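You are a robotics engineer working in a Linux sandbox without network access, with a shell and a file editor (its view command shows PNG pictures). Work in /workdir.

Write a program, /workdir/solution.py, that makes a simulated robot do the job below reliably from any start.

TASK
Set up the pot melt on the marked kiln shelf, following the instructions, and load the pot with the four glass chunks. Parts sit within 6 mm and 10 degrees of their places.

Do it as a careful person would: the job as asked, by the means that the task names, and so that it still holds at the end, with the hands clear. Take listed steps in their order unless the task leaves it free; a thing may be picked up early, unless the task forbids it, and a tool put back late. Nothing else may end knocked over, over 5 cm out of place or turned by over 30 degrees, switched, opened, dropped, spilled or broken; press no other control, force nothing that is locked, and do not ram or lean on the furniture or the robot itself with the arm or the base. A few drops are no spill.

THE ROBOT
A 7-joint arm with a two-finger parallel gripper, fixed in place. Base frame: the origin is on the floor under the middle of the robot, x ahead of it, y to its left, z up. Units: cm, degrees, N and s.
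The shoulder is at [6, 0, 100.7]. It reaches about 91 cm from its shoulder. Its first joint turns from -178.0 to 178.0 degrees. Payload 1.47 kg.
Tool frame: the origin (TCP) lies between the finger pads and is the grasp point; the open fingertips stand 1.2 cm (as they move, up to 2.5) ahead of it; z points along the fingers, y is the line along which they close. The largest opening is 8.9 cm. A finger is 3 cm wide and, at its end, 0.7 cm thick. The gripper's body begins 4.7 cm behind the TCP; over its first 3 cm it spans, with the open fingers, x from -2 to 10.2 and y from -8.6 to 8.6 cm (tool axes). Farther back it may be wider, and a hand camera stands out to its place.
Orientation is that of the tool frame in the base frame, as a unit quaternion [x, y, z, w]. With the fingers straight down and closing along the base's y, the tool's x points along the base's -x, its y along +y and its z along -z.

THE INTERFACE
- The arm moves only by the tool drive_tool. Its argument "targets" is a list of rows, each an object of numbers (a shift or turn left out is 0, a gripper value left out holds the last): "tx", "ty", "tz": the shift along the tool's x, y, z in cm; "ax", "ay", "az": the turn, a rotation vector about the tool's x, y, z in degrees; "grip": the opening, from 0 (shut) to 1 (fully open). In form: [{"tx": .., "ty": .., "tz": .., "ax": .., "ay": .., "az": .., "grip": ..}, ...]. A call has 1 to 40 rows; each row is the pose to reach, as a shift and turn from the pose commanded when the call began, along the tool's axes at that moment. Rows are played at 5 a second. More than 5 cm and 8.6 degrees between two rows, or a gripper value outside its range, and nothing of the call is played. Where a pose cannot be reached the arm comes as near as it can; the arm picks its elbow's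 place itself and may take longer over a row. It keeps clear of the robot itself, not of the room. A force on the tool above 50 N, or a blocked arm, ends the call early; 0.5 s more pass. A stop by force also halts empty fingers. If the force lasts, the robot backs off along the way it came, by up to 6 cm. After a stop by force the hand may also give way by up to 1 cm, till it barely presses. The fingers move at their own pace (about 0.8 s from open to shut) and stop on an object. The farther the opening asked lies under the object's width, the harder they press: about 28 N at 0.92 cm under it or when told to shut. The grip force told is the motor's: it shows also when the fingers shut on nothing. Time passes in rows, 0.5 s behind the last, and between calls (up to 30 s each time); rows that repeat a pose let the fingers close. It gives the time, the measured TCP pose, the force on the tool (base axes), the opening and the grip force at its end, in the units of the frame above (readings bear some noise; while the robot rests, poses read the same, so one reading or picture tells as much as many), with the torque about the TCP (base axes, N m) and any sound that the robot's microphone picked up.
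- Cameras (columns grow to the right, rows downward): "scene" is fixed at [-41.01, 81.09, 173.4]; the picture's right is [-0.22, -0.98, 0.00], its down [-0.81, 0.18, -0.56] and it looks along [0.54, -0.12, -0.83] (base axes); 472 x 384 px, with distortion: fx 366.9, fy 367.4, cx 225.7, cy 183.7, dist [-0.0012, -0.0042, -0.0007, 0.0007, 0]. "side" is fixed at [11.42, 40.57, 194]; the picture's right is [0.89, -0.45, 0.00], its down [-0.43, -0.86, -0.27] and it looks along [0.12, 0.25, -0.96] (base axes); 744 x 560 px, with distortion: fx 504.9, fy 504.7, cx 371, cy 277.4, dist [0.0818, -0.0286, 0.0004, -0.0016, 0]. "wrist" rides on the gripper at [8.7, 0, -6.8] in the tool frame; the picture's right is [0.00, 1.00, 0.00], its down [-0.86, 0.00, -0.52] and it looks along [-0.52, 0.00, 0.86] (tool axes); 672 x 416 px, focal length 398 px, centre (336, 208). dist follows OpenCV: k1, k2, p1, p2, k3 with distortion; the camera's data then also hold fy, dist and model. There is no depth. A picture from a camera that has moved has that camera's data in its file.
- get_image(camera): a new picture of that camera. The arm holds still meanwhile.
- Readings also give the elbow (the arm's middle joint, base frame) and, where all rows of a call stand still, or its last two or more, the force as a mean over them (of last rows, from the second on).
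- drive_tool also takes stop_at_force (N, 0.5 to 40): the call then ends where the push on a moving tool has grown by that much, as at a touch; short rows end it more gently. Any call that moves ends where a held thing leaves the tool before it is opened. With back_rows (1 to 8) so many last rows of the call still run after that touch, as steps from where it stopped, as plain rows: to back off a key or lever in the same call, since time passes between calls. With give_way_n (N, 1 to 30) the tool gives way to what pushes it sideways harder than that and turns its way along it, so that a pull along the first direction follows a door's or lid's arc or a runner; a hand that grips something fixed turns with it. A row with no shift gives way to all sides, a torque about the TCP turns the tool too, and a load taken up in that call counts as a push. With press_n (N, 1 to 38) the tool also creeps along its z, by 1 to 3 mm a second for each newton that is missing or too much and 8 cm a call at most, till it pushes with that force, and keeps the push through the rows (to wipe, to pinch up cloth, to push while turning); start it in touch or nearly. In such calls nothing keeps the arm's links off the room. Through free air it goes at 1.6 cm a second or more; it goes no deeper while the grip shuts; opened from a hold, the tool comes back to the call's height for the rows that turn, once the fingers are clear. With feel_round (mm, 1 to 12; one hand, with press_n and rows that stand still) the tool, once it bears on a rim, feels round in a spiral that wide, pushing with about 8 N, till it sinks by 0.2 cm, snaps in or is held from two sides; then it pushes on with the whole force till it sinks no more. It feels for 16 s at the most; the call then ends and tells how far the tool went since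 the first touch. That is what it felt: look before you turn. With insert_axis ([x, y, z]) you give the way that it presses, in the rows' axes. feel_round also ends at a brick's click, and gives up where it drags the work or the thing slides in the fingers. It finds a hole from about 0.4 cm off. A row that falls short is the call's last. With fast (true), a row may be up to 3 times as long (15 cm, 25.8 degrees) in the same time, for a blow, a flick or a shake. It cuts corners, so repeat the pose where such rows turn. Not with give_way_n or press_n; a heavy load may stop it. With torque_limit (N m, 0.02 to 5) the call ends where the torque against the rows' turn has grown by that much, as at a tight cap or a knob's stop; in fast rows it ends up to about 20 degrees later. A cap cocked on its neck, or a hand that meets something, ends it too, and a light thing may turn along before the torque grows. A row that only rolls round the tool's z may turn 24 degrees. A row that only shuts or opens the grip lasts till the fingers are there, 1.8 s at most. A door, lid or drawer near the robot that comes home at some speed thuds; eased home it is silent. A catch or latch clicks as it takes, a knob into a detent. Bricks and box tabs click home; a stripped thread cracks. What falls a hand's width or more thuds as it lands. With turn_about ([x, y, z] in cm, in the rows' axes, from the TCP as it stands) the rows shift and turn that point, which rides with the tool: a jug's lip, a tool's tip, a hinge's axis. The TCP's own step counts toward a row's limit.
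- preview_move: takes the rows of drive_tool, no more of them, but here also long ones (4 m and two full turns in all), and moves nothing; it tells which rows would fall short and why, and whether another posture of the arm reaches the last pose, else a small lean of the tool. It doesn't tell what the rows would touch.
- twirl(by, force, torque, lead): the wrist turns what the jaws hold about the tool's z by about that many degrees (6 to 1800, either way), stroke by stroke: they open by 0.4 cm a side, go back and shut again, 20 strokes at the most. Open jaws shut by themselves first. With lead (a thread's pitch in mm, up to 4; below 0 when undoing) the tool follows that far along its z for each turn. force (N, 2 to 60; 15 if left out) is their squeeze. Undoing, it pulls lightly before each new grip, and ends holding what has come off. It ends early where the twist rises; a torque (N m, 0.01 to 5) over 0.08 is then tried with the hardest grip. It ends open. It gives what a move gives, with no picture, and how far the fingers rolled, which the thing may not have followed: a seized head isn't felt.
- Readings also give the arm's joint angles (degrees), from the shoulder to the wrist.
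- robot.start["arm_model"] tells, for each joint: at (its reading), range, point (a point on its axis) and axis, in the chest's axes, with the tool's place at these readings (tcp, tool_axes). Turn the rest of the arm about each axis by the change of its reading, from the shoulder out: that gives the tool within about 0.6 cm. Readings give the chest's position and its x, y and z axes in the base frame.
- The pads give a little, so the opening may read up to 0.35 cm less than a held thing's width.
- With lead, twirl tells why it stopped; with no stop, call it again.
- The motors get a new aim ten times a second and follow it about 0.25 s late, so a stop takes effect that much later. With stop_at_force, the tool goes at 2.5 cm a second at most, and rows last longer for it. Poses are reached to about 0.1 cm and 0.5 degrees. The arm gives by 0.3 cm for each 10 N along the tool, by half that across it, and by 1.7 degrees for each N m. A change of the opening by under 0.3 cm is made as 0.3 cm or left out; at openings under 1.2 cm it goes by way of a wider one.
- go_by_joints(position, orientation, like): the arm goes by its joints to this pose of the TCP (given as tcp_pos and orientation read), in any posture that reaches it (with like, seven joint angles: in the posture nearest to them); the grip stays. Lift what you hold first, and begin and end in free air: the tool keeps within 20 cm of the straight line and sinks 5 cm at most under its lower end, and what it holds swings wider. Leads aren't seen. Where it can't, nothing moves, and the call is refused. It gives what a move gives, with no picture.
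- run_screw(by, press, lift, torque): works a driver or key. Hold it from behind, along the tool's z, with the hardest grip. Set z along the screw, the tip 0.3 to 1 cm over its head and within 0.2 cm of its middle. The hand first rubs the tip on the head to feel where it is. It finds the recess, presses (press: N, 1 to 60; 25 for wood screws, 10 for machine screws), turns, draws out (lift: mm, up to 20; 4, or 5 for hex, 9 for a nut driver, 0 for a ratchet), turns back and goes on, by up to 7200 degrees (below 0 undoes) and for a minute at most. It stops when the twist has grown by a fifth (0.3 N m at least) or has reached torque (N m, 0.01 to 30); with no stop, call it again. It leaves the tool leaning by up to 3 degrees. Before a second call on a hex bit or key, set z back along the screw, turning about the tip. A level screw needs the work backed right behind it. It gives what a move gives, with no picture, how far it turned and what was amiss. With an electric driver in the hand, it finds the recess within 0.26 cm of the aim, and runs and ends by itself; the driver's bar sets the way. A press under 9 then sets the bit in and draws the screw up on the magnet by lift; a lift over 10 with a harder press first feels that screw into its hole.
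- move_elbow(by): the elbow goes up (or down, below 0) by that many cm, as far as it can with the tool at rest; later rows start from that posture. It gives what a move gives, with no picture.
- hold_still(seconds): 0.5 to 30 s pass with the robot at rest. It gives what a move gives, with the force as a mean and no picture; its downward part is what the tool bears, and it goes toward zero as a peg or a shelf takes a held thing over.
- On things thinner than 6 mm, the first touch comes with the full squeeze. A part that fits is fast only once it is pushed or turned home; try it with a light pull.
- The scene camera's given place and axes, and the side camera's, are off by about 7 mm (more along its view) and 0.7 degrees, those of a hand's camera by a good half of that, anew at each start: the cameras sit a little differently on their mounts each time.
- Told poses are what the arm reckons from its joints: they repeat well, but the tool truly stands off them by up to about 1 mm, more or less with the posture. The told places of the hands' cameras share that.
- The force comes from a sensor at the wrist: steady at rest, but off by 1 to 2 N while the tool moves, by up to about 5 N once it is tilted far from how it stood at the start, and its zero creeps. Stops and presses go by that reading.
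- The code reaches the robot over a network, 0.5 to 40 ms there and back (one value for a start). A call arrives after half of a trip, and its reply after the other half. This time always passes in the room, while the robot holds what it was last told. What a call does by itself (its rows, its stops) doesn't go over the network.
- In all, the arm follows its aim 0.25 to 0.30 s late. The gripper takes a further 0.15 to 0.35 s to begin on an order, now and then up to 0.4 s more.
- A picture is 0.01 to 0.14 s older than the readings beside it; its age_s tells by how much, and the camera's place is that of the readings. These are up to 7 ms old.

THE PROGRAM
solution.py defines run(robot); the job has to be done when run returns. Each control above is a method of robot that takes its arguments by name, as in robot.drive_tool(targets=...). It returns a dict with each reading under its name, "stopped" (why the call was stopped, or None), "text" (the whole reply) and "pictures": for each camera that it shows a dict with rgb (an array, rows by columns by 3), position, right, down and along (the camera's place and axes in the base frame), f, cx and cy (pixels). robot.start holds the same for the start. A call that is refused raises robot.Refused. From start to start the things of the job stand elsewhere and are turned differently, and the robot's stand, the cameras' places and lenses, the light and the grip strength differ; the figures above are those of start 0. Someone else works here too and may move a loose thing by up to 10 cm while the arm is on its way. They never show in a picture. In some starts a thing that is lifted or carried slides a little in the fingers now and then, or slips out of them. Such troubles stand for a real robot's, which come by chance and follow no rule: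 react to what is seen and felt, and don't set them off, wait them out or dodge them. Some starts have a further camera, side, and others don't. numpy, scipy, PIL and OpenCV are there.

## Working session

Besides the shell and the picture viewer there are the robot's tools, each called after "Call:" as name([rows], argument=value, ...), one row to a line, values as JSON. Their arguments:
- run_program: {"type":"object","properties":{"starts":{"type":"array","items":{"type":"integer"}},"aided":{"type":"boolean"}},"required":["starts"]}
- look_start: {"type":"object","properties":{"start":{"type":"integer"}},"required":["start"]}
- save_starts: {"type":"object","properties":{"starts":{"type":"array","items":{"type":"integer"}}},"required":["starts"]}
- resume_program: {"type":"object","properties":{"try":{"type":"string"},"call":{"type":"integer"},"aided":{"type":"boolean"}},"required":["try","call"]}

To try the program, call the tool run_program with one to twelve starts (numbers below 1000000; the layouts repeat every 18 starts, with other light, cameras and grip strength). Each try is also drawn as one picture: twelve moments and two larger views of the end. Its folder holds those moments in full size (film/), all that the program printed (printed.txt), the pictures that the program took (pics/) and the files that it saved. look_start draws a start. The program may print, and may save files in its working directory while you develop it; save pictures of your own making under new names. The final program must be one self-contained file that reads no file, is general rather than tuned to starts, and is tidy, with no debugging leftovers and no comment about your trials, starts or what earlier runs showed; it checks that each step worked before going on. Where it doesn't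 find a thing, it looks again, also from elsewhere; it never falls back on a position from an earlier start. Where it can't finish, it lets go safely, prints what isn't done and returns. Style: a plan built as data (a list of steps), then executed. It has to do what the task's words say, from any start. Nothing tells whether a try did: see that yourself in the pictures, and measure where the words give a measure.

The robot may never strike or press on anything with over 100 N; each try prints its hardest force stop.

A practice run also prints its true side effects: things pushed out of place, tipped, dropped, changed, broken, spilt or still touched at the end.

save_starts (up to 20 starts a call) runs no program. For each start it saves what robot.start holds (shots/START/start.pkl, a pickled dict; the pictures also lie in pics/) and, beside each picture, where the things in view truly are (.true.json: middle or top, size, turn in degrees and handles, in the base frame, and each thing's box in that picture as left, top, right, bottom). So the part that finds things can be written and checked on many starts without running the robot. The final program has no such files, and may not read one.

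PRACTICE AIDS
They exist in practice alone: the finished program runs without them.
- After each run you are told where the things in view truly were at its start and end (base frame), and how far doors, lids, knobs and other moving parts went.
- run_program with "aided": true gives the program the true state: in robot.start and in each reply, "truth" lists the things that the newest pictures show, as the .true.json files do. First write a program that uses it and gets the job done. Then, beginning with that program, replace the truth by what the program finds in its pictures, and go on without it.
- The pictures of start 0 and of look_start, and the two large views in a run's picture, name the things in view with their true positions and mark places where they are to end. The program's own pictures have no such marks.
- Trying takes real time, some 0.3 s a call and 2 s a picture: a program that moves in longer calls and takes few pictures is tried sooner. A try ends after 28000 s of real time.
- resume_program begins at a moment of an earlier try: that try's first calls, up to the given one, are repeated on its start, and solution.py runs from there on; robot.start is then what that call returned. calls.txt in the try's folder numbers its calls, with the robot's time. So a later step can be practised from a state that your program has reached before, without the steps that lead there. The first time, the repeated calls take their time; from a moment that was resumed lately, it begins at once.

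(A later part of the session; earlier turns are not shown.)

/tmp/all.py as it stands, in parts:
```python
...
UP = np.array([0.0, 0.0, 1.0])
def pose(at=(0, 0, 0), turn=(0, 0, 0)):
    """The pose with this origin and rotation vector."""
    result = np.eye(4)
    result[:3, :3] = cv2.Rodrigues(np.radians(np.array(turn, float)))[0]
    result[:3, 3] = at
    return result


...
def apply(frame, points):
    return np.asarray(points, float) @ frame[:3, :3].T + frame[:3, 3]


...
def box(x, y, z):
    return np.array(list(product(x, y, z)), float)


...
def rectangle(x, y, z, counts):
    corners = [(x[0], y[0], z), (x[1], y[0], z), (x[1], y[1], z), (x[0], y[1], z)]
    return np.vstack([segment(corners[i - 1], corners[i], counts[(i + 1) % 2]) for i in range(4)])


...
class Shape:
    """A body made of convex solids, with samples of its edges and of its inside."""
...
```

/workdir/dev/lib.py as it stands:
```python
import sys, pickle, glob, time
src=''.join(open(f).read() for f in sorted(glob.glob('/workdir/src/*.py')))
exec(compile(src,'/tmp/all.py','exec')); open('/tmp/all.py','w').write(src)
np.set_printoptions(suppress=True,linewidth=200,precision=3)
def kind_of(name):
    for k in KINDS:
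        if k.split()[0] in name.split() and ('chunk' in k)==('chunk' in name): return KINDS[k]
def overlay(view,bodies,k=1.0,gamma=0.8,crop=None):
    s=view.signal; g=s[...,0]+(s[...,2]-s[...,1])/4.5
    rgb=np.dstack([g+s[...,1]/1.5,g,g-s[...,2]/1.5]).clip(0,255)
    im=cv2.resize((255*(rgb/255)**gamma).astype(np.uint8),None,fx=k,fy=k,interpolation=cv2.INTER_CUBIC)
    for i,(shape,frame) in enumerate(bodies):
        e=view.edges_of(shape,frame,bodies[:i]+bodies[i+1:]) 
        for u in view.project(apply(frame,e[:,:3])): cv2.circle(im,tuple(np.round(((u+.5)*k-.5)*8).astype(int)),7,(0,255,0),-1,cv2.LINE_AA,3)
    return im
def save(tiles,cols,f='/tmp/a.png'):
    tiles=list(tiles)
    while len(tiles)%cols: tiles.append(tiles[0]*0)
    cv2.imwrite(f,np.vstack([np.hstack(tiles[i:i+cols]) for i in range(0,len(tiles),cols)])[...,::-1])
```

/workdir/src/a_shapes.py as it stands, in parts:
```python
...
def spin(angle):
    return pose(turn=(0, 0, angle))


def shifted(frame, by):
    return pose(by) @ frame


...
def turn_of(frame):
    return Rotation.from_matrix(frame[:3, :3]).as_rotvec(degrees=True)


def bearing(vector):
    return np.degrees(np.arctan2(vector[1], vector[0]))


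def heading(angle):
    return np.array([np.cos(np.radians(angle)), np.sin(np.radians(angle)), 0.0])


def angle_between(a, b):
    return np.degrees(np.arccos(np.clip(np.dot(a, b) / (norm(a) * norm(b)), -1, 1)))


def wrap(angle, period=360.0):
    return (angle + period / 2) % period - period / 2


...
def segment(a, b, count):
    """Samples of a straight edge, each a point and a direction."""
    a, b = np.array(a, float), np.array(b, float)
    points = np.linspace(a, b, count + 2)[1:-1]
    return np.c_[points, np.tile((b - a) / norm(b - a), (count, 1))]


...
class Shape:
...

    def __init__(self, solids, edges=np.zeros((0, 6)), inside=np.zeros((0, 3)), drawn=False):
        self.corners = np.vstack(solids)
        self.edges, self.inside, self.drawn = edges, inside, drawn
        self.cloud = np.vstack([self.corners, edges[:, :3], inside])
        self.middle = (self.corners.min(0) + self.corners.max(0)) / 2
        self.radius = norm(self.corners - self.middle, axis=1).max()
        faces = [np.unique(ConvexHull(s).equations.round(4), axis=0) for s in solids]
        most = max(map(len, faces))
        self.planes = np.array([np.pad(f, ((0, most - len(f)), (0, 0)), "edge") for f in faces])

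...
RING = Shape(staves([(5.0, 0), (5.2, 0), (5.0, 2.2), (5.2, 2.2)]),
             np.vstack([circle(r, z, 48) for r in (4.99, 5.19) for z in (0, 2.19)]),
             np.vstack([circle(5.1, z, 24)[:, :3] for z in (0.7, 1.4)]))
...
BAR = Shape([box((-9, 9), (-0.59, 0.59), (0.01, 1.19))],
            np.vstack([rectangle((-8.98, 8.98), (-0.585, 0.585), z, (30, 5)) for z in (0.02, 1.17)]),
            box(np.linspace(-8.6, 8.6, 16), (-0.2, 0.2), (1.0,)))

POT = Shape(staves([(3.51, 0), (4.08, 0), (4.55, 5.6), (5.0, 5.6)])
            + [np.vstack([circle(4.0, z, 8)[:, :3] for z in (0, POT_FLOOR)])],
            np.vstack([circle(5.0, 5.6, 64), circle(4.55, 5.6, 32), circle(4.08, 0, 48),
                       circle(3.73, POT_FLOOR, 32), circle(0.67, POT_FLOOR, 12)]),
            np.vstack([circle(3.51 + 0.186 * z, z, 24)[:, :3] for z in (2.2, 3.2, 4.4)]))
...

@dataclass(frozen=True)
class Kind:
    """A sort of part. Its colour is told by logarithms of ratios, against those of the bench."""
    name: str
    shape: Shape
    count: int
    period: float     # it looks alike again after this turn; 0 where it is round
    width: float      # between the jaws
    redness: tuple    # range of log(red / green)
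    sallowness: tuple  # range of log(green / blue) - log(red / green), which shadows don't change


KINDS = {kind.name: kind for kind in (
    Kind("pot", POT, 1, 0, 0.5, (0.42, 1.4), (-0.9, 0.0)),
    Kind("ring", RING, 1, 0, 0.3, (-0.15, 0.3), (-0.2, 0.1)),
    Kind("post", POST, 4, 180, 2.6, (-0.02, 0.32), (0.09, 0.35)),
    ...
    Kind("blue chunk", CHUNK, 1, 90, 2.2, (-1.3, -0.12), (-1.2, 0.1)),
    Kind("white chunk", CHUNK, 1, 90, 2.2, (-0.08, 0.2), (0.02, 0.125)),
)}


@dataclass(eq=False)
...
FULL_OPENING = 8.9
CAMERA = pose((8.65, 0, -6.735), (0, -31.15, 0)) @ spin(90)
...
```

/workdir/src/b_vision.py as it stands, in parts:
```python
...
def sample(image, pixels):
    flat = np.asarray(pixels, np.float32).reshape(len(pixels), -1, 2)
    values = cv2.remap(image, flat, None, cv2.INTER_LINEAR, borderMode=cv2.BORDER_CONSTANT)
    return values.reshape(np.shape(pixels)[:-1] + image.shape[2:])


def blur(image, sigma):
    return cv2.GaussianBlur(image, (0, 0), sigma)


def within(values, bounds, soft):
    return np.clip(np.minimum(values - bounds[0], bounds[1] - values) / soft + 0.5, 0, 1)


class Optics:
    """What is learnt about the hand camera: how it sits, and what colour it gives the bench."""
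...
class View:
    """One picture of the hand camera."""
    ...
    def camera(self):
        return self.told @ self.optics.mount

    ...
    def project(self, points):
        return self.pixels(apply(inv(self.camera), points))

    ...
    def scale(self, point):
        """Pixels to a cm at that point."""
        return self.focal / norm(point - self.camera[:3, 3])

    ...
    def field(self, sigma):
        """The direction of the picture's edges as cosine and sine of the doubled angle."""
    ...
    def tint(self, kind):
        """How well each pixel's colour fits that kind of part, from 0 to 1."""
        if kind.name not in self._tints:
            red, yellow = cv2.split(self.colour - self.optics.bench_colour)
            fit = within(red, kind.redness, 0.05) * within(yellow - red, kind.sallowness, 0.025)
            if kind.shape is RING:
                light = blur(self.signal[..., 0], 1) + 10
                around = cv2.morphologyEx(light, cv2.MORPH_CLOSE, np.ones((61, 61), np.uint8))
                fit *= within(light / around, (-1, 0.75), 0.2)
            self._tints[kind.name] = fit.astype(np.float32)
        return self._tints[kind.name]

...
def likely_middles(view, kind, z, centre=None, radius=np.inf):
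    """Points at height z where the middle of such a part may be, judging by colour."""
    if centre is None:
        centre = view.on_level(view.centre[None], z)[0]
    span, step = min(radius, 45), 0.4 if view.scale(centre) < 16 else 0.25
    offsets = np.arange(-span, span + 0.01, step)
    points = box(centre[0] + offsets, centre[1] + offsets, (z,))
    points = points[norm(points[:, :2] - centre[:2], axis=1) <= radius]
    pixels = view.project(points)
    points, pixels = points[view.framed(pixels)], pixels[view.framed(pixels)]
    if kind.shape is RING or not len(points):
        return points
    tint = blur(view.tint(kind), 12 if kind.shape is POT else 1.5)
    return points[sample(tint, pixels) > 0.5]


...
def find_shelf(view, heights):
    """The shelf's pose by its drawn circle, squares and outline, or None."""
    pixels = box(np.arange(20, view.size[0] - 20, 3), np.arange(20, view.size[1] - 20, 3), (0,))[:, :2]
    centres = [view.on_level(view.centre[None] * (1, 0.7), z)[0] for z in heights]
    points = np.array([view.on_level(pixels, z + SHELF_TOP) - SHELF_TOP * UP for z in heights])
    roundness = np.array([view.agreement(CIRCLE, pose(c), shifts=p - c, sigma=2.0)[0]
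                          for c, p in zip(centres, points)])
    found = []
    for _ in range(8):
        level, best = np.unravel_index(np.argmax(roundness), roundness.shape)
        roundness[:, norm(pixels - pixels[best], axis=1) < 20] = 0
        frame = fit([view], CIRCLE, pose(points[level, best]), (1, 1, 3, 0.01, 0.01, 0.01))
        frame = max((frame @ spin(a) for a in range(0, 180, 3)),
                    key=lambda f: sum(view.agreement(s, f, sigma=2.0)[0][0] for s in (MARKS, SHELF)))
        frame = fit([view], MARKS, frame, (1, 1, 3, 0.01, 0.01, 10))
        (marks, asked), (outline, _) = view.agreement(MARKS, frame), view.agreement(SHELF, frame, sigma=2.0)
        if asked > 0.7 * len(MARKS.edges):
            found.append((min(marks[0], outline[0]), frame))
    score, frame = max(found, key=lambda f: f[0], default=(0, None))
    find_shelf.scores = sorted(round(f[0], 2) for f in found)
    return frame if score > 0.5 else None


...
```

View /tmp/a.png

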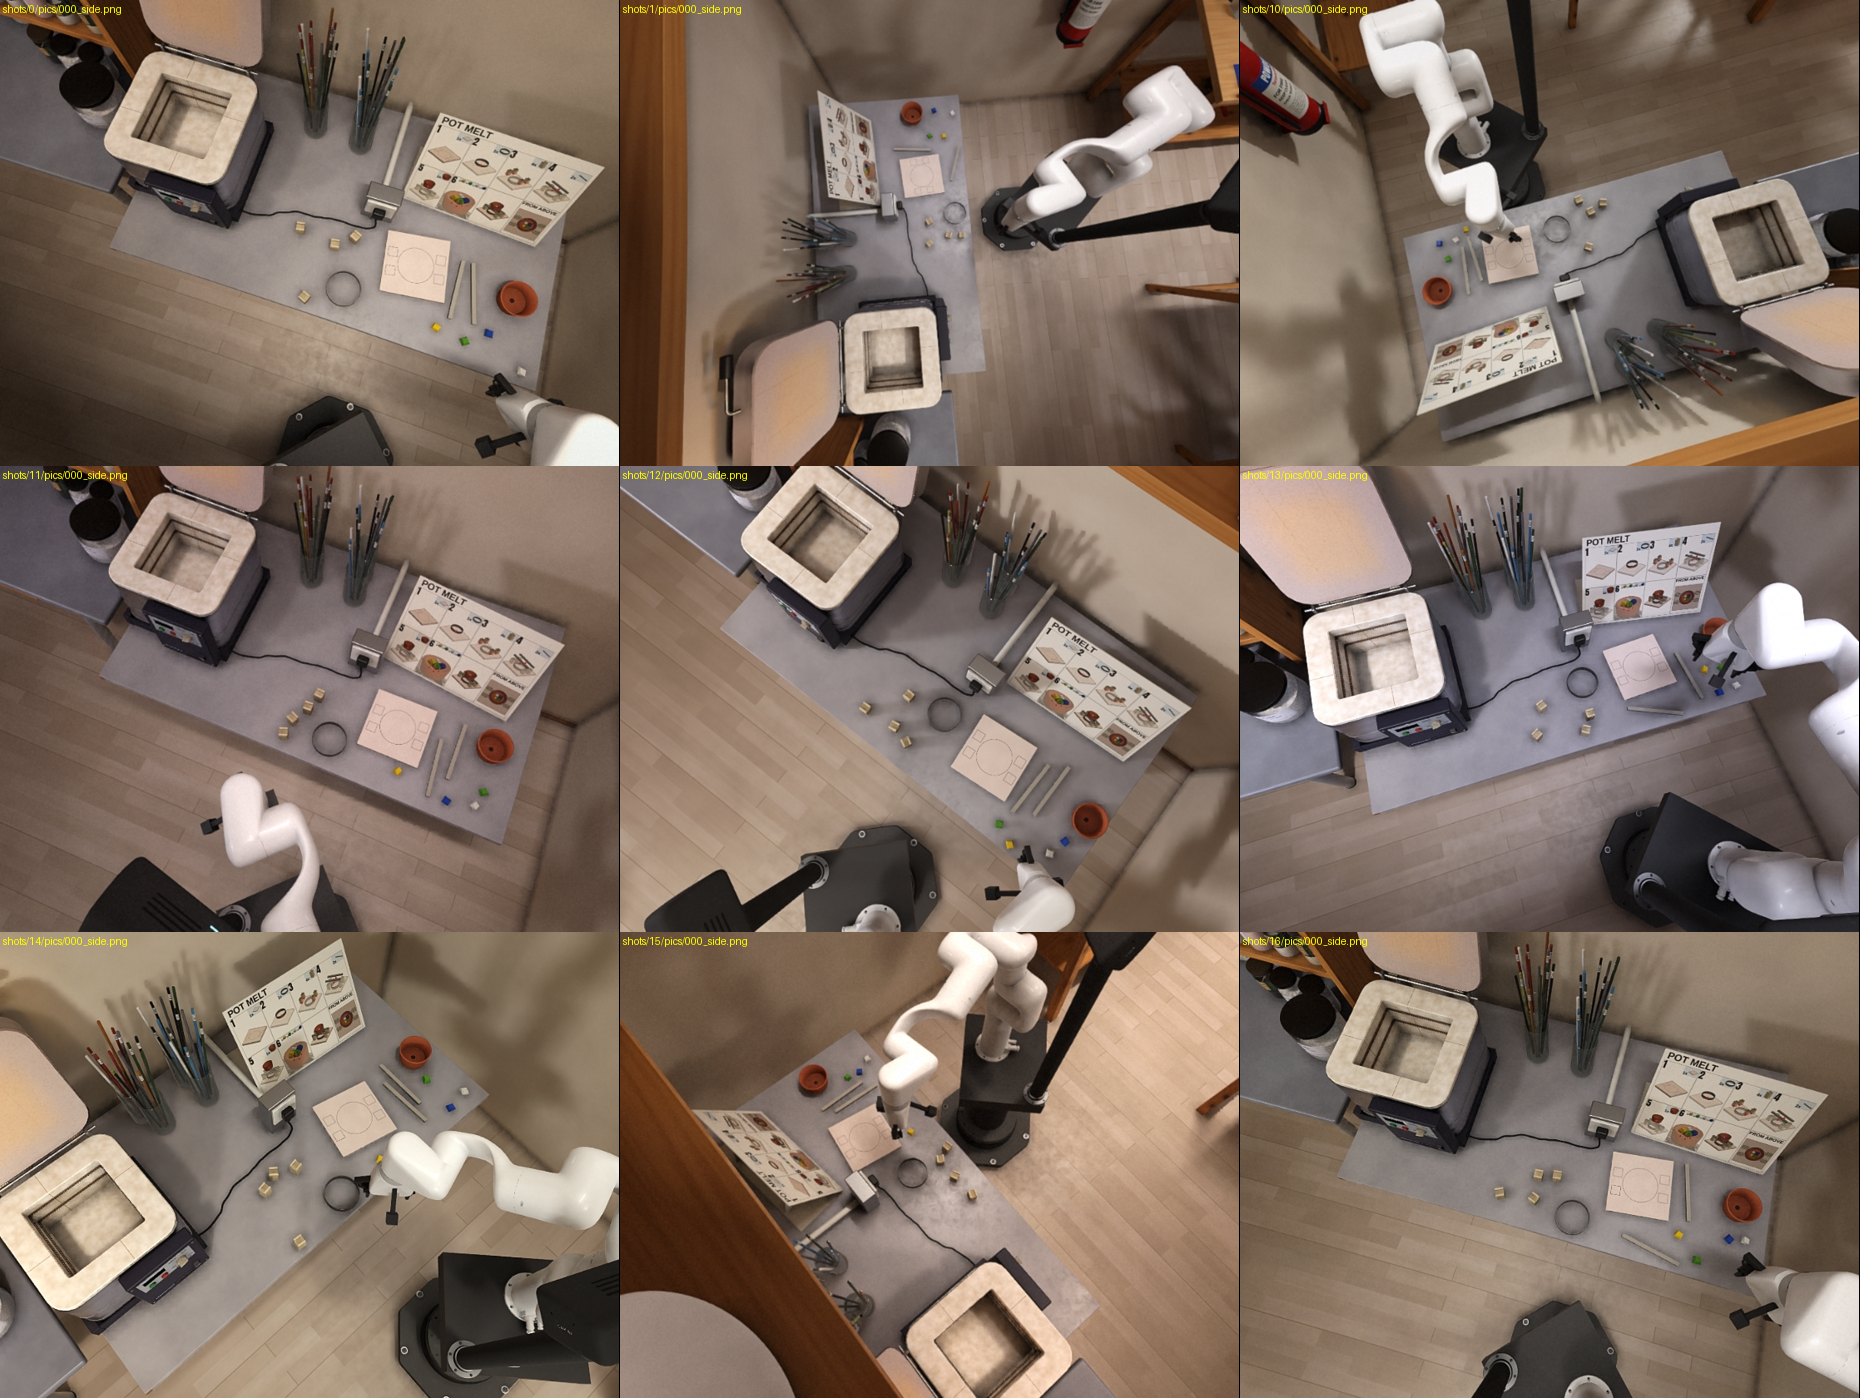

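```bash
cd /workdir && python3 - <<'EOF'
import json,glob,pickle,numpy as np,cv2
for i in range(18):
    T={}
    for f in glob.glob(f'shots/{i}/pics/*.true.json'):
        d=json.load(open(f)); d=d if isinstance(d,list) else d.get('things',d)
        for t in d: T[(t['name'],tuple(t.get('centre',t.get('top',()))))]=t
    ex=[t for t in T.values() if not any(k in t['name'] for k in('shelf','ring','post','bar','pot','chunk')) or 'card' in t['name']]
    sh=[t for t in T.values() if 'shelf' in t['name']][0]
    print(i,len(T),sh['centre'],sh['yaw'],[(t['name'],t.get('centre'),t.get('size'),t.get('yaw')) for t in ex])
    pickle.dump(list(T.values()),open(f'shots/{i}/T.pkl','wb'))
EOF
cd dev && cat > dbg1.py <<'EOF'
from lib import *
tiles=[]
for i,js in [(1,(0,1)),(3,(0,1))]:
    d=pickle.load(open(f'/workdir/runs/005_start{i}/data.pkl','rb'))
    for j in js: tiles.append(d['log'][j]['pic']['rgb'])
save(tiles,2)
EOF
python3 dbg1.py
```

```text
0 13 [50.0, 49.2, 69.2] -38.0 []
1 14 [55.7, 33.5, 69.2] -41.0 [('program dial', [7.0, 73.9, 87.8], None, None)]
2 13 [46.6, 48.2, 69.2] -60.0 []
3 13 [52.5, 50.1, 69.2] -42.0 []
4 13 [38.4, 23.1, 69.2] -128.0 []
5 14 [50.3, 46.4, 69.2] -46.0 [('glass kiln plug', [45.9, 66.8, 79.5], [3.6, 4.0, 4.3], -45.0)]
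6 15 [38.1, 37.4, 69.2] 141.0 [('glass kiln plug', [38.8, 59.8, 79.5], [3.6, 4.0, 4.3], -45.0), ('glass kiln cord', [22.8, 69.2, 69.7], None, None)]
7 13 [51.4, 40.4, 69.2] -39.0 []
8 14 [47.5, 44.5, 69.2] -47.0 [('glass kiln plug', [45.9, 66.8, 79.5], [3.6, 4.0, 4.3], -45.0)]
9 13 [47.9, 42.0, 69.2] -46.0 []
10 15 [36.4, 33.0, 69.2] 131.0 [('glass kiln plug', [35.3, 56.2, 79.5], [3.6, 4.0, 4.3], -45.0), ('leaflet', [68.4, 47.8, 81.8], [42.0, 19.3, 26.5], -42.0)]
11 13 [52.3, 49.5, 69.2] -45.0 []
12 13 [45.2, 42.2, 69.2] -40.0 []
13 14 [50.7, 45.6, 69.2] -42.0 [('glass kiln plug', [45.9, 66.8, 79.5], [3.6, 4.0, 4.3], -45.0)]
14 14 [57.0, 46.5, 69.2] -57.0 [('glass kiln plug', [53.0, 66.8, 79.5], [3.6, 4.0, 4.3], -45.0)]
15 16 [48.1, 37.5, 69.2] -143.0 [('glass kiln plug', [42.4, 56.2, 79.5], [3.6, 4.0, 4.3], -45.0), ('glass kiln cord', [26.3, 65.6, 69.7], None, None), ('glass rod', [49.1, 79.7, 85.9], [0.8, 0.8, 33.4], -45.0)]
16 13 [49.6, 41.2, 69.2] -39.0 []
17 15 [41.9, 24.5, 69.2] 44.0 [('glass kiln plug', [42.4, 49.1, 79.5], [3.6, 4.0, 4.3], -45.0), ('glass kiln cord', [26.3, 58.6, 69.7], None, None)]
```

View /tmp/a.png

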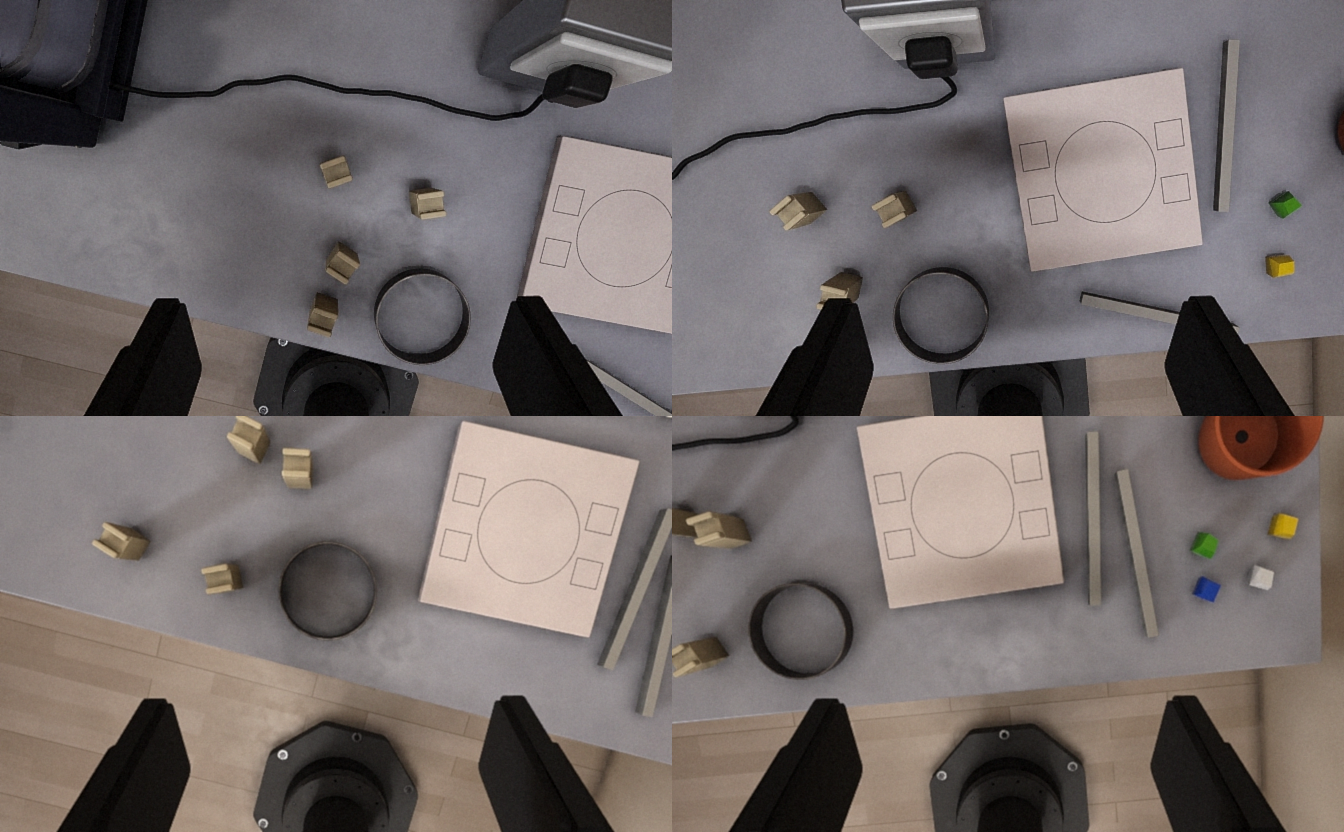

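```bash
cd /workdir/dev && cat > dbg1.py <<'EOF'
from lib import *
M=pickle.load(open('mounts3.pkl','rb'))
# frame: origin on the bench under the plug's middle, x along the wall, y to the back
S=Shape([box((-1.8,1.8),(-1.5,1.5),(9,13)),box((-4.3,4.3),(1.5,2.4),(6.7,15.3)),box((-5,5),(2.4,8.4),(0,16))],
  np.vstack([rectangle((-1.8,1.8),(-1.5,1.5),13,(8,8)),rectangle((-1.8,1.8),(-1.5,1.5),9,(8,8)),rectangle((-4.3,4.3),(1.5,2.4),15.3,(16,2)),rectangle((-4.3,4.3),(1.5,2.4),6.7,(16,2)),rectangle((-5,5),(2.4,8.4),16,(16,10)),rectangle((-5,5),(2.4,8.4),0,(16,10))]))
tiles=[]
for i,js,p in [(1,(0,1),(49.4,49.1)),(5,(0,1),(45.9,66.8))]:
    d=pickle.load(open(f'/workdir/runs/005_start{i}/data.pkl','rb'))
    op=Optics(); op.mount=pose(M[i][4:7],M[i][7:])
    for j in js:
        v=View(d['log'][j]['pic'],8.9,op); f=pose((*p,68.5),(0,0,-45))
        u=v.project(f[:3,3]+11*UP); print(u)
        im=overlay(v,[(S,f)],3); x=int(np.clip(u[0]*3-400,0,672*3-800)); tiles.append(im[:500,x:x+800])
save(tiles,2)
EOF
python3 dbg1.py
```

```text
[559.549 136.412]
[265.985 109.817]
[413.961 -47.103]
[ 55.536 -11.2  ]
```

View /tmp/a.png

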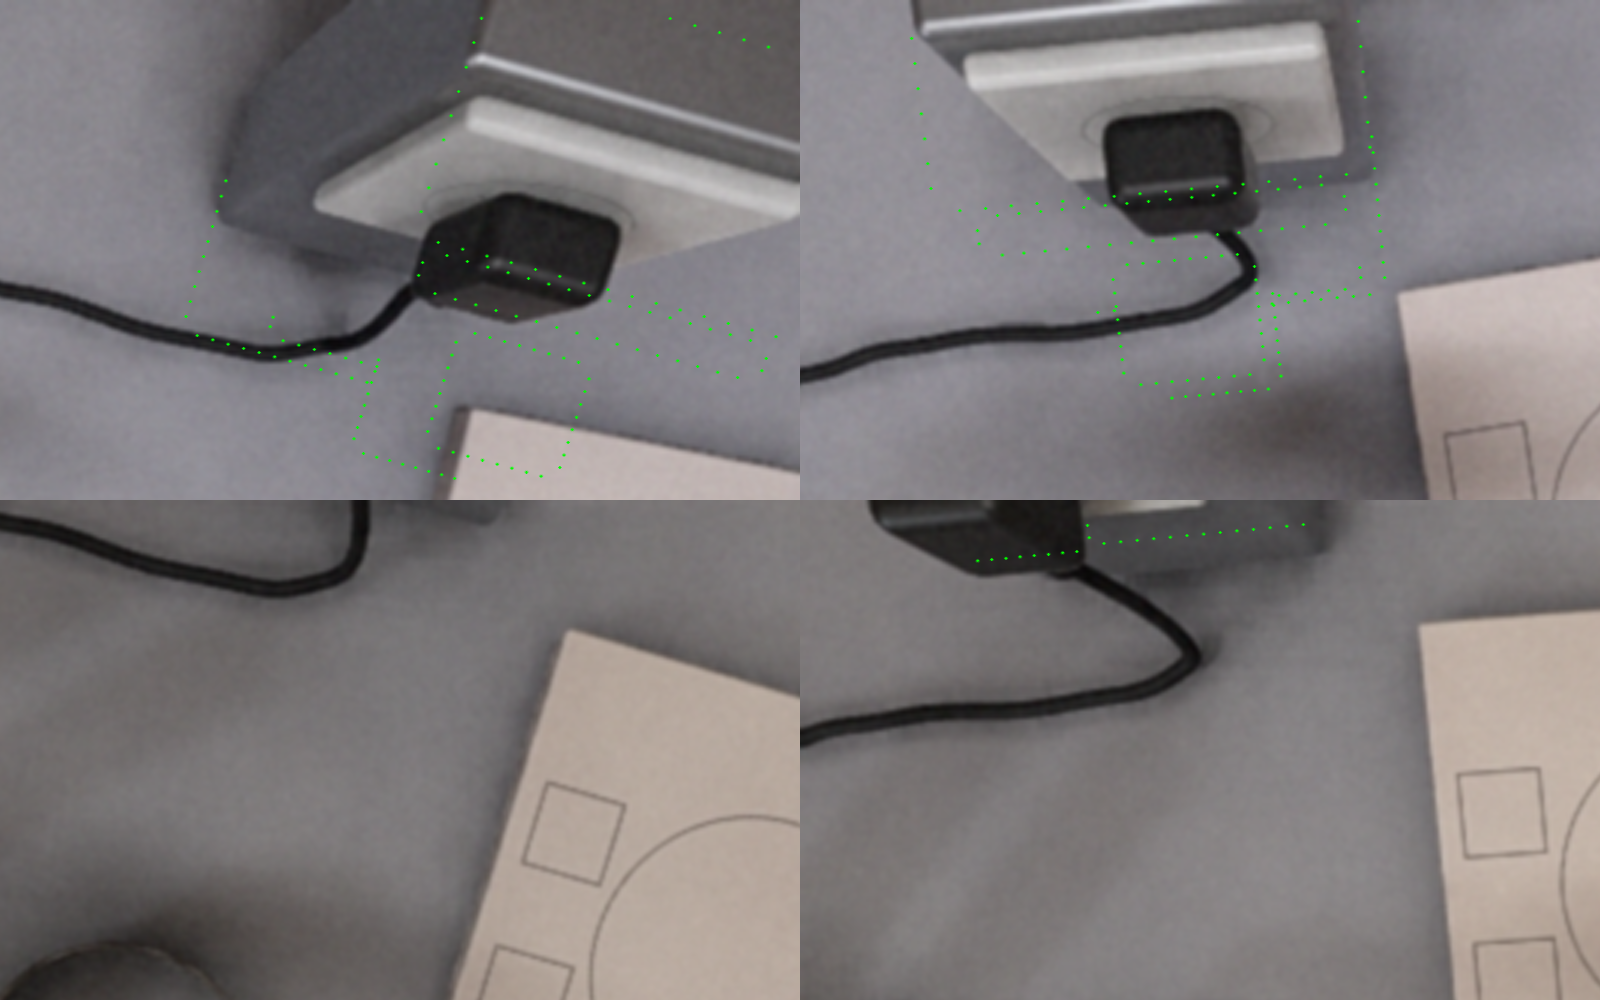

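```bash
cd /workdir/dev && cat > dbg2.py <<'EOF'
from lib import *
M=pickle.load(open('mounts3.pkl','rb'))
d=pickle.load(open(f'/workdir/runs/005_start1/data.pkl','rb'))
op=Optics(); op.mount=pose(M[1][4:7],M[1][7:])
V=[View(d['log'][j]['pic'],8.9,op) for j in (0,1)]
F=pose((53.0,52.7,68.5),(0,0,-45))
def tri(a,b):
    A=np.zeros((3,3));B=np.zeros(3)
    for v,u,o in zip(V,(a,b),(1216,397)):
        px=(np.array([u[0]+o,u[1]])+.5)/3-.5; r=v.camera[:3,:3]@np.r_[(px-v.centre)/v.focal,1]; r/=norm(r); P=np.eye(3)-np.outer(r,r); A+=P;B+=P@v.camera[:3,3]
    return apply(inv(F),np.linalg.solve(A,B))
for n,a,b in [('box tfl',(470,62),(122,30)),('plate tfl',(470,125),(168,85)),('plate tbl',(478,97),(166,60)),('plate bfl',(315,205),(272,182)),('box bfl',(222,218),(290,205)),('plug tfl',(487,262),(315,197)),('plug tfr',(610,292),(440,185)),('plug bfl',(418,300),(345,235)),('plug tbl',(510,195),(305,120))]: print(n,tri(a,b))
EOF
python3 dbg2.py
```

```text
box tfl [-4.825  1.371 15.745]
plate tfl [-4.129  0.301 15.178]
plate tbl [-4.127  0.92  15.13 ]
plate bfl [-4.089  0.361  6.827]
box bfl [-5.009  1.126  0.963]
plug tfl [-1.553 -1.822 12.806]
plug tfr [ 1.641 -1.816 12.965]
plug bfl [-1.505 -2.181  9.659]
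plug tbl [-1.553 -0.048 12.897]
```

```bash
cd /workdir && python3 - <<'EOF'
s=open('src/a_shapes.py').read()
s=s.replace('''    def __init__(self, solids, edges=np.zeros((0, 6)), inside=np.zeros((0, 3)), drawn=False):''',
'''    def __init__(self, solids, edges=np.zeros((0, 6)), inside=np.zeros((0, 3)), drawn=False, middle=None):''')
s=s.replace('''        self.middle = (self.corners.min(0) + self.corners.max(0)) / 2
''','''        self.size = np.ptp(self.corners, axis=0)
        self.middle = self.corners.min(0) + self.size / 2 if middle is None else np.array(middle)
''')
s=s.replace("box(np.linspace(-8.6, 8.6, 16), (-0.2, 0.2), (1.0,)))","box(np.linspace(-8.6, 8.6, 24), (0,), (0.6,)))")
s=s.replace('''

@dataclass(frozen=True)
class Kind:''','''
SOCKET_BOXES = [((-1.75, 1.75), (-1.95, 0.25), (9.1, 12.9)), ((-4.2, 4.2), (0.3, 1.1), (6.8, 15.2)),
                ((-4.95, 4.95), (1.2, 8.0), (0, 15.9))]
SOCKET = Shape([box(*b) for b in SOCKET_BOXES],
               np.vstack([rectangle(x, y, level, (12, 4)) for x, y, z in SOCKET_BOXES for level in z]
                         + [segment((side, y[0], z[0]), (side, y[0], z[1]), 8)
                            for x, y, z in SOCKET_BOXES for side in x]),
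               box((-1.1, 0, 1.1), (-1.4, -0.6), (10, 11, 12)), middle=(0, -1, 11))


@dataclass(frozen=True)
class Kind:''')
s=s.replace('''    sallowness: tuple  # range of log(green / blue) - log(red / green), which shadows don't change
''','''    sallowness: tuple  # range of log(green / blue) - log(red / green), which shadows don't change
    darkness: float = 0.0  # if given, its brightness is at most this share of its surroundings'
''')
s=s.replace('''Kind("ring", RING, 1, 0, 0.3, (-0.15, 0.3), (-0.2, 0.1)),''','''Kind("ring", RING, 1, 0, 0.3, (-0.15, 0.3), (-0.2, 0.1), 0.75),''')
s=s.replace('''(0.02, 0.125)),
)}
''','''(0.02, 0.125)),
)}
KILN_SOCKET = Kind("socket", SOCKET, 1, 360, 0, (-0.3, 0.3), (-0.3, 0.3), 0.45)
''')
open('src/a_shapes.py','w').write(s)

s=open('src/b_vision.py').read()
s=s.replace("if kind.shape is RING:\n                light","if kind.darkness:\n                light")
s=s.replace("np.ones((61, 61), np.uint8))\n                fit *= within(light / around, (-1, 0.75), 0.2)","np.ones((81, 81), np.uint8))\n                fit *= within(light / around, (-1, kind.darkness), 0.2)")
s=s.replace('''    tint = blur(view.tint(kind), 12 if kind.shape is POT else 1.5)
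    return points[sample(tint, pixels) > 0.5]
''','''    tint = blur(view.tint(kind), {POT: 12, SOCKET: 8}.get(kind.shape, 1.5))
    if kind.shape is BAR:
        tint *= norm(view.field(4.0 if view.scale(centre) < 16 else 8.0), axis=2) > 0.6
    return points[sample(tint, pixels) > (0.8 if kind.shape is SOCKET else 0.5)]
''')
s=s.replace("    find_shelf.scores = sorted(round(f[0], 2) for f in found)\n","")
open('src/b_vision.py','w').write(s)
EOF
cat > src/c_arm.py <<'EOF'


# ---------------------------------------------------------------------------------------------
# The arm
# ---------------------------------------------------------------------------------------------

SHOULDER = np.array([6.0, 0.0, 100.7])
FLIP = pose(turn=(180, 0, 0))


class Mishap(Exception):
    """Something went wrong that another attempt may mend."""


def pointing_down(direction, lean=0.0):
    """The tool with its camera on this side and its fingers leaning toward that side."""
    return spin(direction) @ FLIP @ pose(turn=(0, lean, 0))


def azimuth(point):
    return bearing(point - SHOULDER)


def swing_of(tool):
    """The rotation vector that takes the tool's axis from straight down to where it points."""
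    axis = np.cross(-UP, tool[:3, 2])
    return axis / max(norm(axis), 1e-9) * angle_between(-UP, tool[:3, 2])


def direction_of(tool):
    return bearing((pose(turn=-swing_of(tool)) @ tool)[:3, 0])


def roll_of(tool):
    """About the angle of the last joint; 0 where the camera points away from the robot."""
    return wrap(azimuth(tool[:3, 3]) - direction_of(tool))


def spare_reach(tool):
    """How far the arm is from being stretched out."""
    flange = tool[:3, 3] - 24.7 * tool[:3, 2]
    inward = np.cross(np.cross(tool[:3, 2], SHOULDER - flange), tool[:3, 2])
    return 64.85 - norm(flange + 7.6 * inward / norm(inward) - SHOULDER)


def way(start, goal, shares, start_roll=None):
    """Poses on a straight way, rolling round the side on which the last joint has no stop."""
    if start_roll is None:
        start_roll = roll_of(start)
    turn = wrap(azimuth(goal[:3, 3]) - azimuth(start[:3, 3])) - (roll_of(goal) - start_roll)
    first, last = (np.r_[p[:3, 3], swing_of(p)] for p in (start, goal))
    between = [first + share * (last - first) for share in shares]
    return [pose(b[:3], b[3:]) @ pointing_down(direction_of(start) + share * turn)
            for b, share in zip(between, shares)]


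def gap(a, b):
    """The distance and the angle between two poses."""
    return norm(a[:3, 3] - b[:3, 3]), norm(turn_of(inv(a) @ b))


def viewpoint(point, distance, roll=0.0, lean=31.0):
    """A tool pose within reach from which the camera looks at the point."""
    across = heading(azimuth(point) - 90)
    for outward in range(0, 45, 3):
        tool = pose(turn=outward * across) @ pointing_down(azimuth(point) - roll, lean)
        tool = shifted(tool, point - apply(tool @ CAMERA, distance * UP))
        if spare_reach(tool) > 2.5:
            break
    return tool


class Arm:
    """Moves the tool to poses in the base frame, and takes pictures."""

    def __init__(self, robot):
        self.robot, self.optics = robot, Optics()
        self._read(robot.start)

    def _read(self, reply):
        self.pose = pose(reply["tcp_pos"], Rotation.from_quat(reply["orientation"]).as_rotvec(degrees=True))
        self.opening, self.joints = reply["opening"], reply["joint angles"]
        return reply["stopped"]

    def _rows(self, poses):
        steps = [inv(self.pose) @ p for p in poses]
        return [dict(zip(("tx", "ty", "tz", "ax", "ay", "az"), map(float, np.r_[s[:3, 3], turn_of(s)])))
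                for s in steps]

    def _way(self, goal, shares):
        roll = self.joints[6] + wrap(roll_of(self.pose) - self.joints[6])
        return way(self.pose, goal, shares, roll)

    def _extent(self, goal):
        poses = self._way(goal, np.linspace(0, 1, 5))
        return np.sum([gap(a, b) for a, b in zip(poses, poses[1:])], axis=0)

    def move(self, goal, opening=None, pace=4.0):
        """Goes straight to the goal through free air, starting and ending gently."""
        distance, angle = self._extent(goal)
        count = int(np.ceil(np.pi / 2 * max(distance / pace, angle / 7.5, 1)))
        if count > 38 or angle > 170:
            self.move(self._way(goal, [0.5])[0], opening, pace)
            return self.move(goal, opening, pace)
        shares = (1 - np.cos(np.linspace(0, np.pi, count + 1)[1:])) / 2
        rows = self._rows(self._way(goal, shares) + [goal])
        if opening is not None:
            rows = [dict(row, grip=opening / FULL_OPENING) for row in rows]
        stopped = self._read(self.robot.drive_tool(targets=rows))
        if stopped:
            raise Mishap(f"a move was stopped: {stopped}")

    def reach(self, goal, opening=None, pace=4.0):
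        """Moves, and checks that the tool got there."""
        for _ in range(2):
            self.move(goal, opening, pace)
            distance, angle = gap(self.pose, goal)
            if distance < 0.6 and angle < 2:
                return
        raise Mishap("the arm fell short of a pose")

    def settle(self, goal):
        """Takes out what the joints' friction leaves of a move."""
        for _ in range(4):
            distance, angle = gap(self.pose, goal)
            if distance < 0.05 and angle < 0.2:
                break
            self.move(goal, pace=1.0)

    def feel(self, goal, step, force):
        """Creeps toward the goal; tells whether a touch ended the move."""
        distance, angle = self._extent(goal)
        count = int(np.clip(np.ceil(max(distance / step, angle / 4)), 1, 39))
        rows = self._rows(self._way(goal, np.linspace(0, 1, count + 1)[1:]) + [goal])
        return bool(self._read(self.robot.drive_tool(targets=rows, stop_at_force=force)))

    def rise(self, z, pace=3.0):
        if self.pose[2, 3] < z - 0.1:
            self.move(shifted(self.pose, (z - self.pose[2, 3]) * UP), pace=pace)

    def grip(self, opening):
        self._read(self.robot.drive_tool(targets=[{"grip": opening / FULL_OPENING}] * 4))

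    def can_pass(self, poses):
        """Asks the robot whether it can go through these poses, one after the other."""
        stations, start = [], self.pose
        for goal in poses:
            stations += way(start, goal, (0.25, 0.5, 0.75, 1)) if gap(start, goal)[1] > 30 else [goal]
            start = goal
        return "would fall short" not in self.robot.preview_move(targets=self._rows(stations))

    def raise_elbow(self):
        """Brings an elbow that has swung out to the side back up; the tool must be in free air."""
        if abs(self.joints[2]) > 40:
            like = [azimuth(self.pose[:3, 3]), 0, 0, 120, 0, 40, roll_of(self.pose)]
            self._read(self.robot.go_by_joints(
                position=self.pose[:3, 3].tolist(), like=[float(a) for a in like],
                orientation=Rotation.from_matrix(self.pose[:3, :3]).as_quat().tolist()))

    def look(self):
        picture = self.robot.get_image(camera="wrist")["pictures"]["wrist"]
        return View(picture, self.opening, self.optics)
EOF
python3 - <<'EOF'
import pickle,numpy as np
for i in range(18):
    s=pickle.load(open(f'/workdir/shots/{i}/start.pkl','rb')); T=pickle.load(open(f'/workdir/shots/{i}/T.pkl','rb'))
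    sh=np.array([t for t in T if 'shelf' in t['name']][0]['centre'])
    az=lambda p:np.degrees(np.arctan2(p[1],p[0]-6)); r=lambda p:np.hypot(p[1],p[0]-6)
    P=[t['centre'] for t in T if any(k in t['name'] for k in('ring','post','bar','pot','chunk'))]
    lat=[(az(p)-az(sh)) for p in P]
    print(i,'start az %.0f r %.0f z %.0f q3 %.0f q7 %.0f| shelf az %.0f r %.0f | parts daz %.0f..%.0f r %.0f..%.0f'%(az(s['tcp_pos']),r(s['tcp_pos']),s['tcp_pos'][2],s['joint angles'][2],s['joint angles'][6],az(sh),r(sh),min(lat),max(lat),min(map(r,P)),max(map(r,P))))
EOF
```

```text
0 start az 21 r 37 z 103 q3 -43 q7 -139| shelf az 48 r 66 | parts daz -37..32 r 51..77
1 start az 74 r 34 z 102 q3 0 q7 -106| shelf az 34 r 60 | parts daz -34..34 r 45..73
2 start az 31 r 48 z 97 q3 9 q7 -149| shelf az 50 r 63 | parts daz -34..38 r 48..77
3 start az 34 r 38 z 94 q3 -15 q7 -142| shelf az 47 r 68 | parts daz -29..35 r 61..77
4 start az -3 r 47 z 94 q3 -98 q7 138| shelf az 35 r 40 | parts daz -35..52 r 39..63
5 start az 33 r 48 z 96 q3 12 q7 -146| shelf az 46 r 64 | parts daz -30..38 r 50..73
6 start az 63 r 44 z 102 q3 1 q7 -117| shelf az 49 r 49 | parts daz -36..40 r 40..68
7 start az 2 r 40 z 97 q3 -67 q7 -142| shelf az 42 r 61 | parts daz -33..41 r 44..70
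8 start az 76 r 46 z 103 q3 1 q7 -104| shelf az 47 r 61 | parts daz -28..37 r 51..73
9 start az -4 r 47 z 95 q3 -100 q7 137| shelf az 45 r 59 | parts daz -31..42 r 46..71
10 start az 49 r 41 z 95 q3 0 q7 -131| shelf az 47 r 45 | parts daz -36..47 r 33..59
11 start az 91 r 36 z 103 q3 0 q7 -89| shelf az 47 r 68 | parts daz -27..30 r 55..76
12 start az 17 r 40 z 101 q3 -59 q7 -140| shelf az 47 r 58 | parts daz -33..40 r 43..66
13 start az 38 r 49 z 102 q3 4 q7 -142| shelf az 46 r 64 | parts daz -30..38 r 48..72
14 start az 63 r 44 z 94 q3 1 q7 -117| shelf az 42 r 69 | parts daz -31..37 r 54..79
15 start az 56 r 50 z 98 q3 2 q7 -124| shelf az 42 r 56 | parts daz -33..45 r 41..65
16 start az 10 r 43 z 101 q3 -67 q7 -146| shelf az 43 r 60 | parts daz -32..42 r 43..69
17 start az 62 r 38 z 100 q3 0 q7 -118| shelf az 34 r 43 | parts daz -35..53 r 40..63
```

```bash
cd /workdir && python3 - <<'EOF'
import pickle,numpy as np
for i in range(18):
    s=pickle.load(open(f'/workdir/shots/{i}/start.pkl','rb')); T=pickle.load(open(f'/workdir/shots/{i}/T.pkl','rb'))
    sh=np.array([t for t in T if 'shelf' in t['name']][0]['centre'])
    az=lambda p:np.degrees(np.arctan2(p[1],p[0]-6)); r=lambda p:np.hypot(p[1],p[0]-6)
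    out=[]
    for c in ('scene','side'):
        p=s['pictures'][c]; o=np.array(p['position']); a=np.array(p['along']); q=o+a*(70-o[2])/a[2]; out.append('%s az %.0f r %.0f'%(c,az(q),r(q)))
    print(i,'start %.0f shelf %.0f'%(az(s['tcp_pos']),az(sh)),out)
EOF
```

```text
0 start 21 shelf 48 ['scene az 73 r 69', 'side az 74 r 75']
1 start 74 shelf 34 ['scene az 50 r 60', 'side az 60 r 59']
2 start 31 shelf 50 ['scene az 62 r 74', 'side az 69 r 66']
3 start 34 shelf 47 ['scene az 60 r 71', 'side az 73 r 74']
4 start -3 shelf 35 ['scene az 61 r 56', 'side az 49 r 91']
5 start 33 shelf 46 ['scene az 63 r 70', 'side az 73 r 81']
6 start 63 shelf 49 ['scene az 66 r 62', 'side az 71 r 50']
7 start 2 shelf 42 ['scene az 60 r 64', 'side az 64 r 55']
8 start 76 shelf 47 ['scene az 64 r 73', 'side az 72 r 71']
9 start -4 shelf 45 ['scene az 64 r 75', 'side az 72 r 64']
10 start 49 shelf 47 ['scene az 65 r 56', 'side az 71 r 45']
11 start 91 shelf 47 ['scene az 62 r 72', 'side az 70 r 72']
12 start 17 shelf 47 ['scene az 59 r 83', 'side az 71 r 67']
13 start 38 shelf 46 ['scene az 76 r 71', 'side az 73 r 70']
14 start 63 shelf 42 ['scene az 58 r 68', 'side az 60 r 70']
15 start 56 shelf 42 ['scene az 49 r 63', 'side az 66 r 50']
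16 start 10 shelf 43 ['scene az 62 r 70', 'side az 70 r 64']
17 start 62 shelf 34 ['scene az 59 r 50', 'side az 69 r 59']
```

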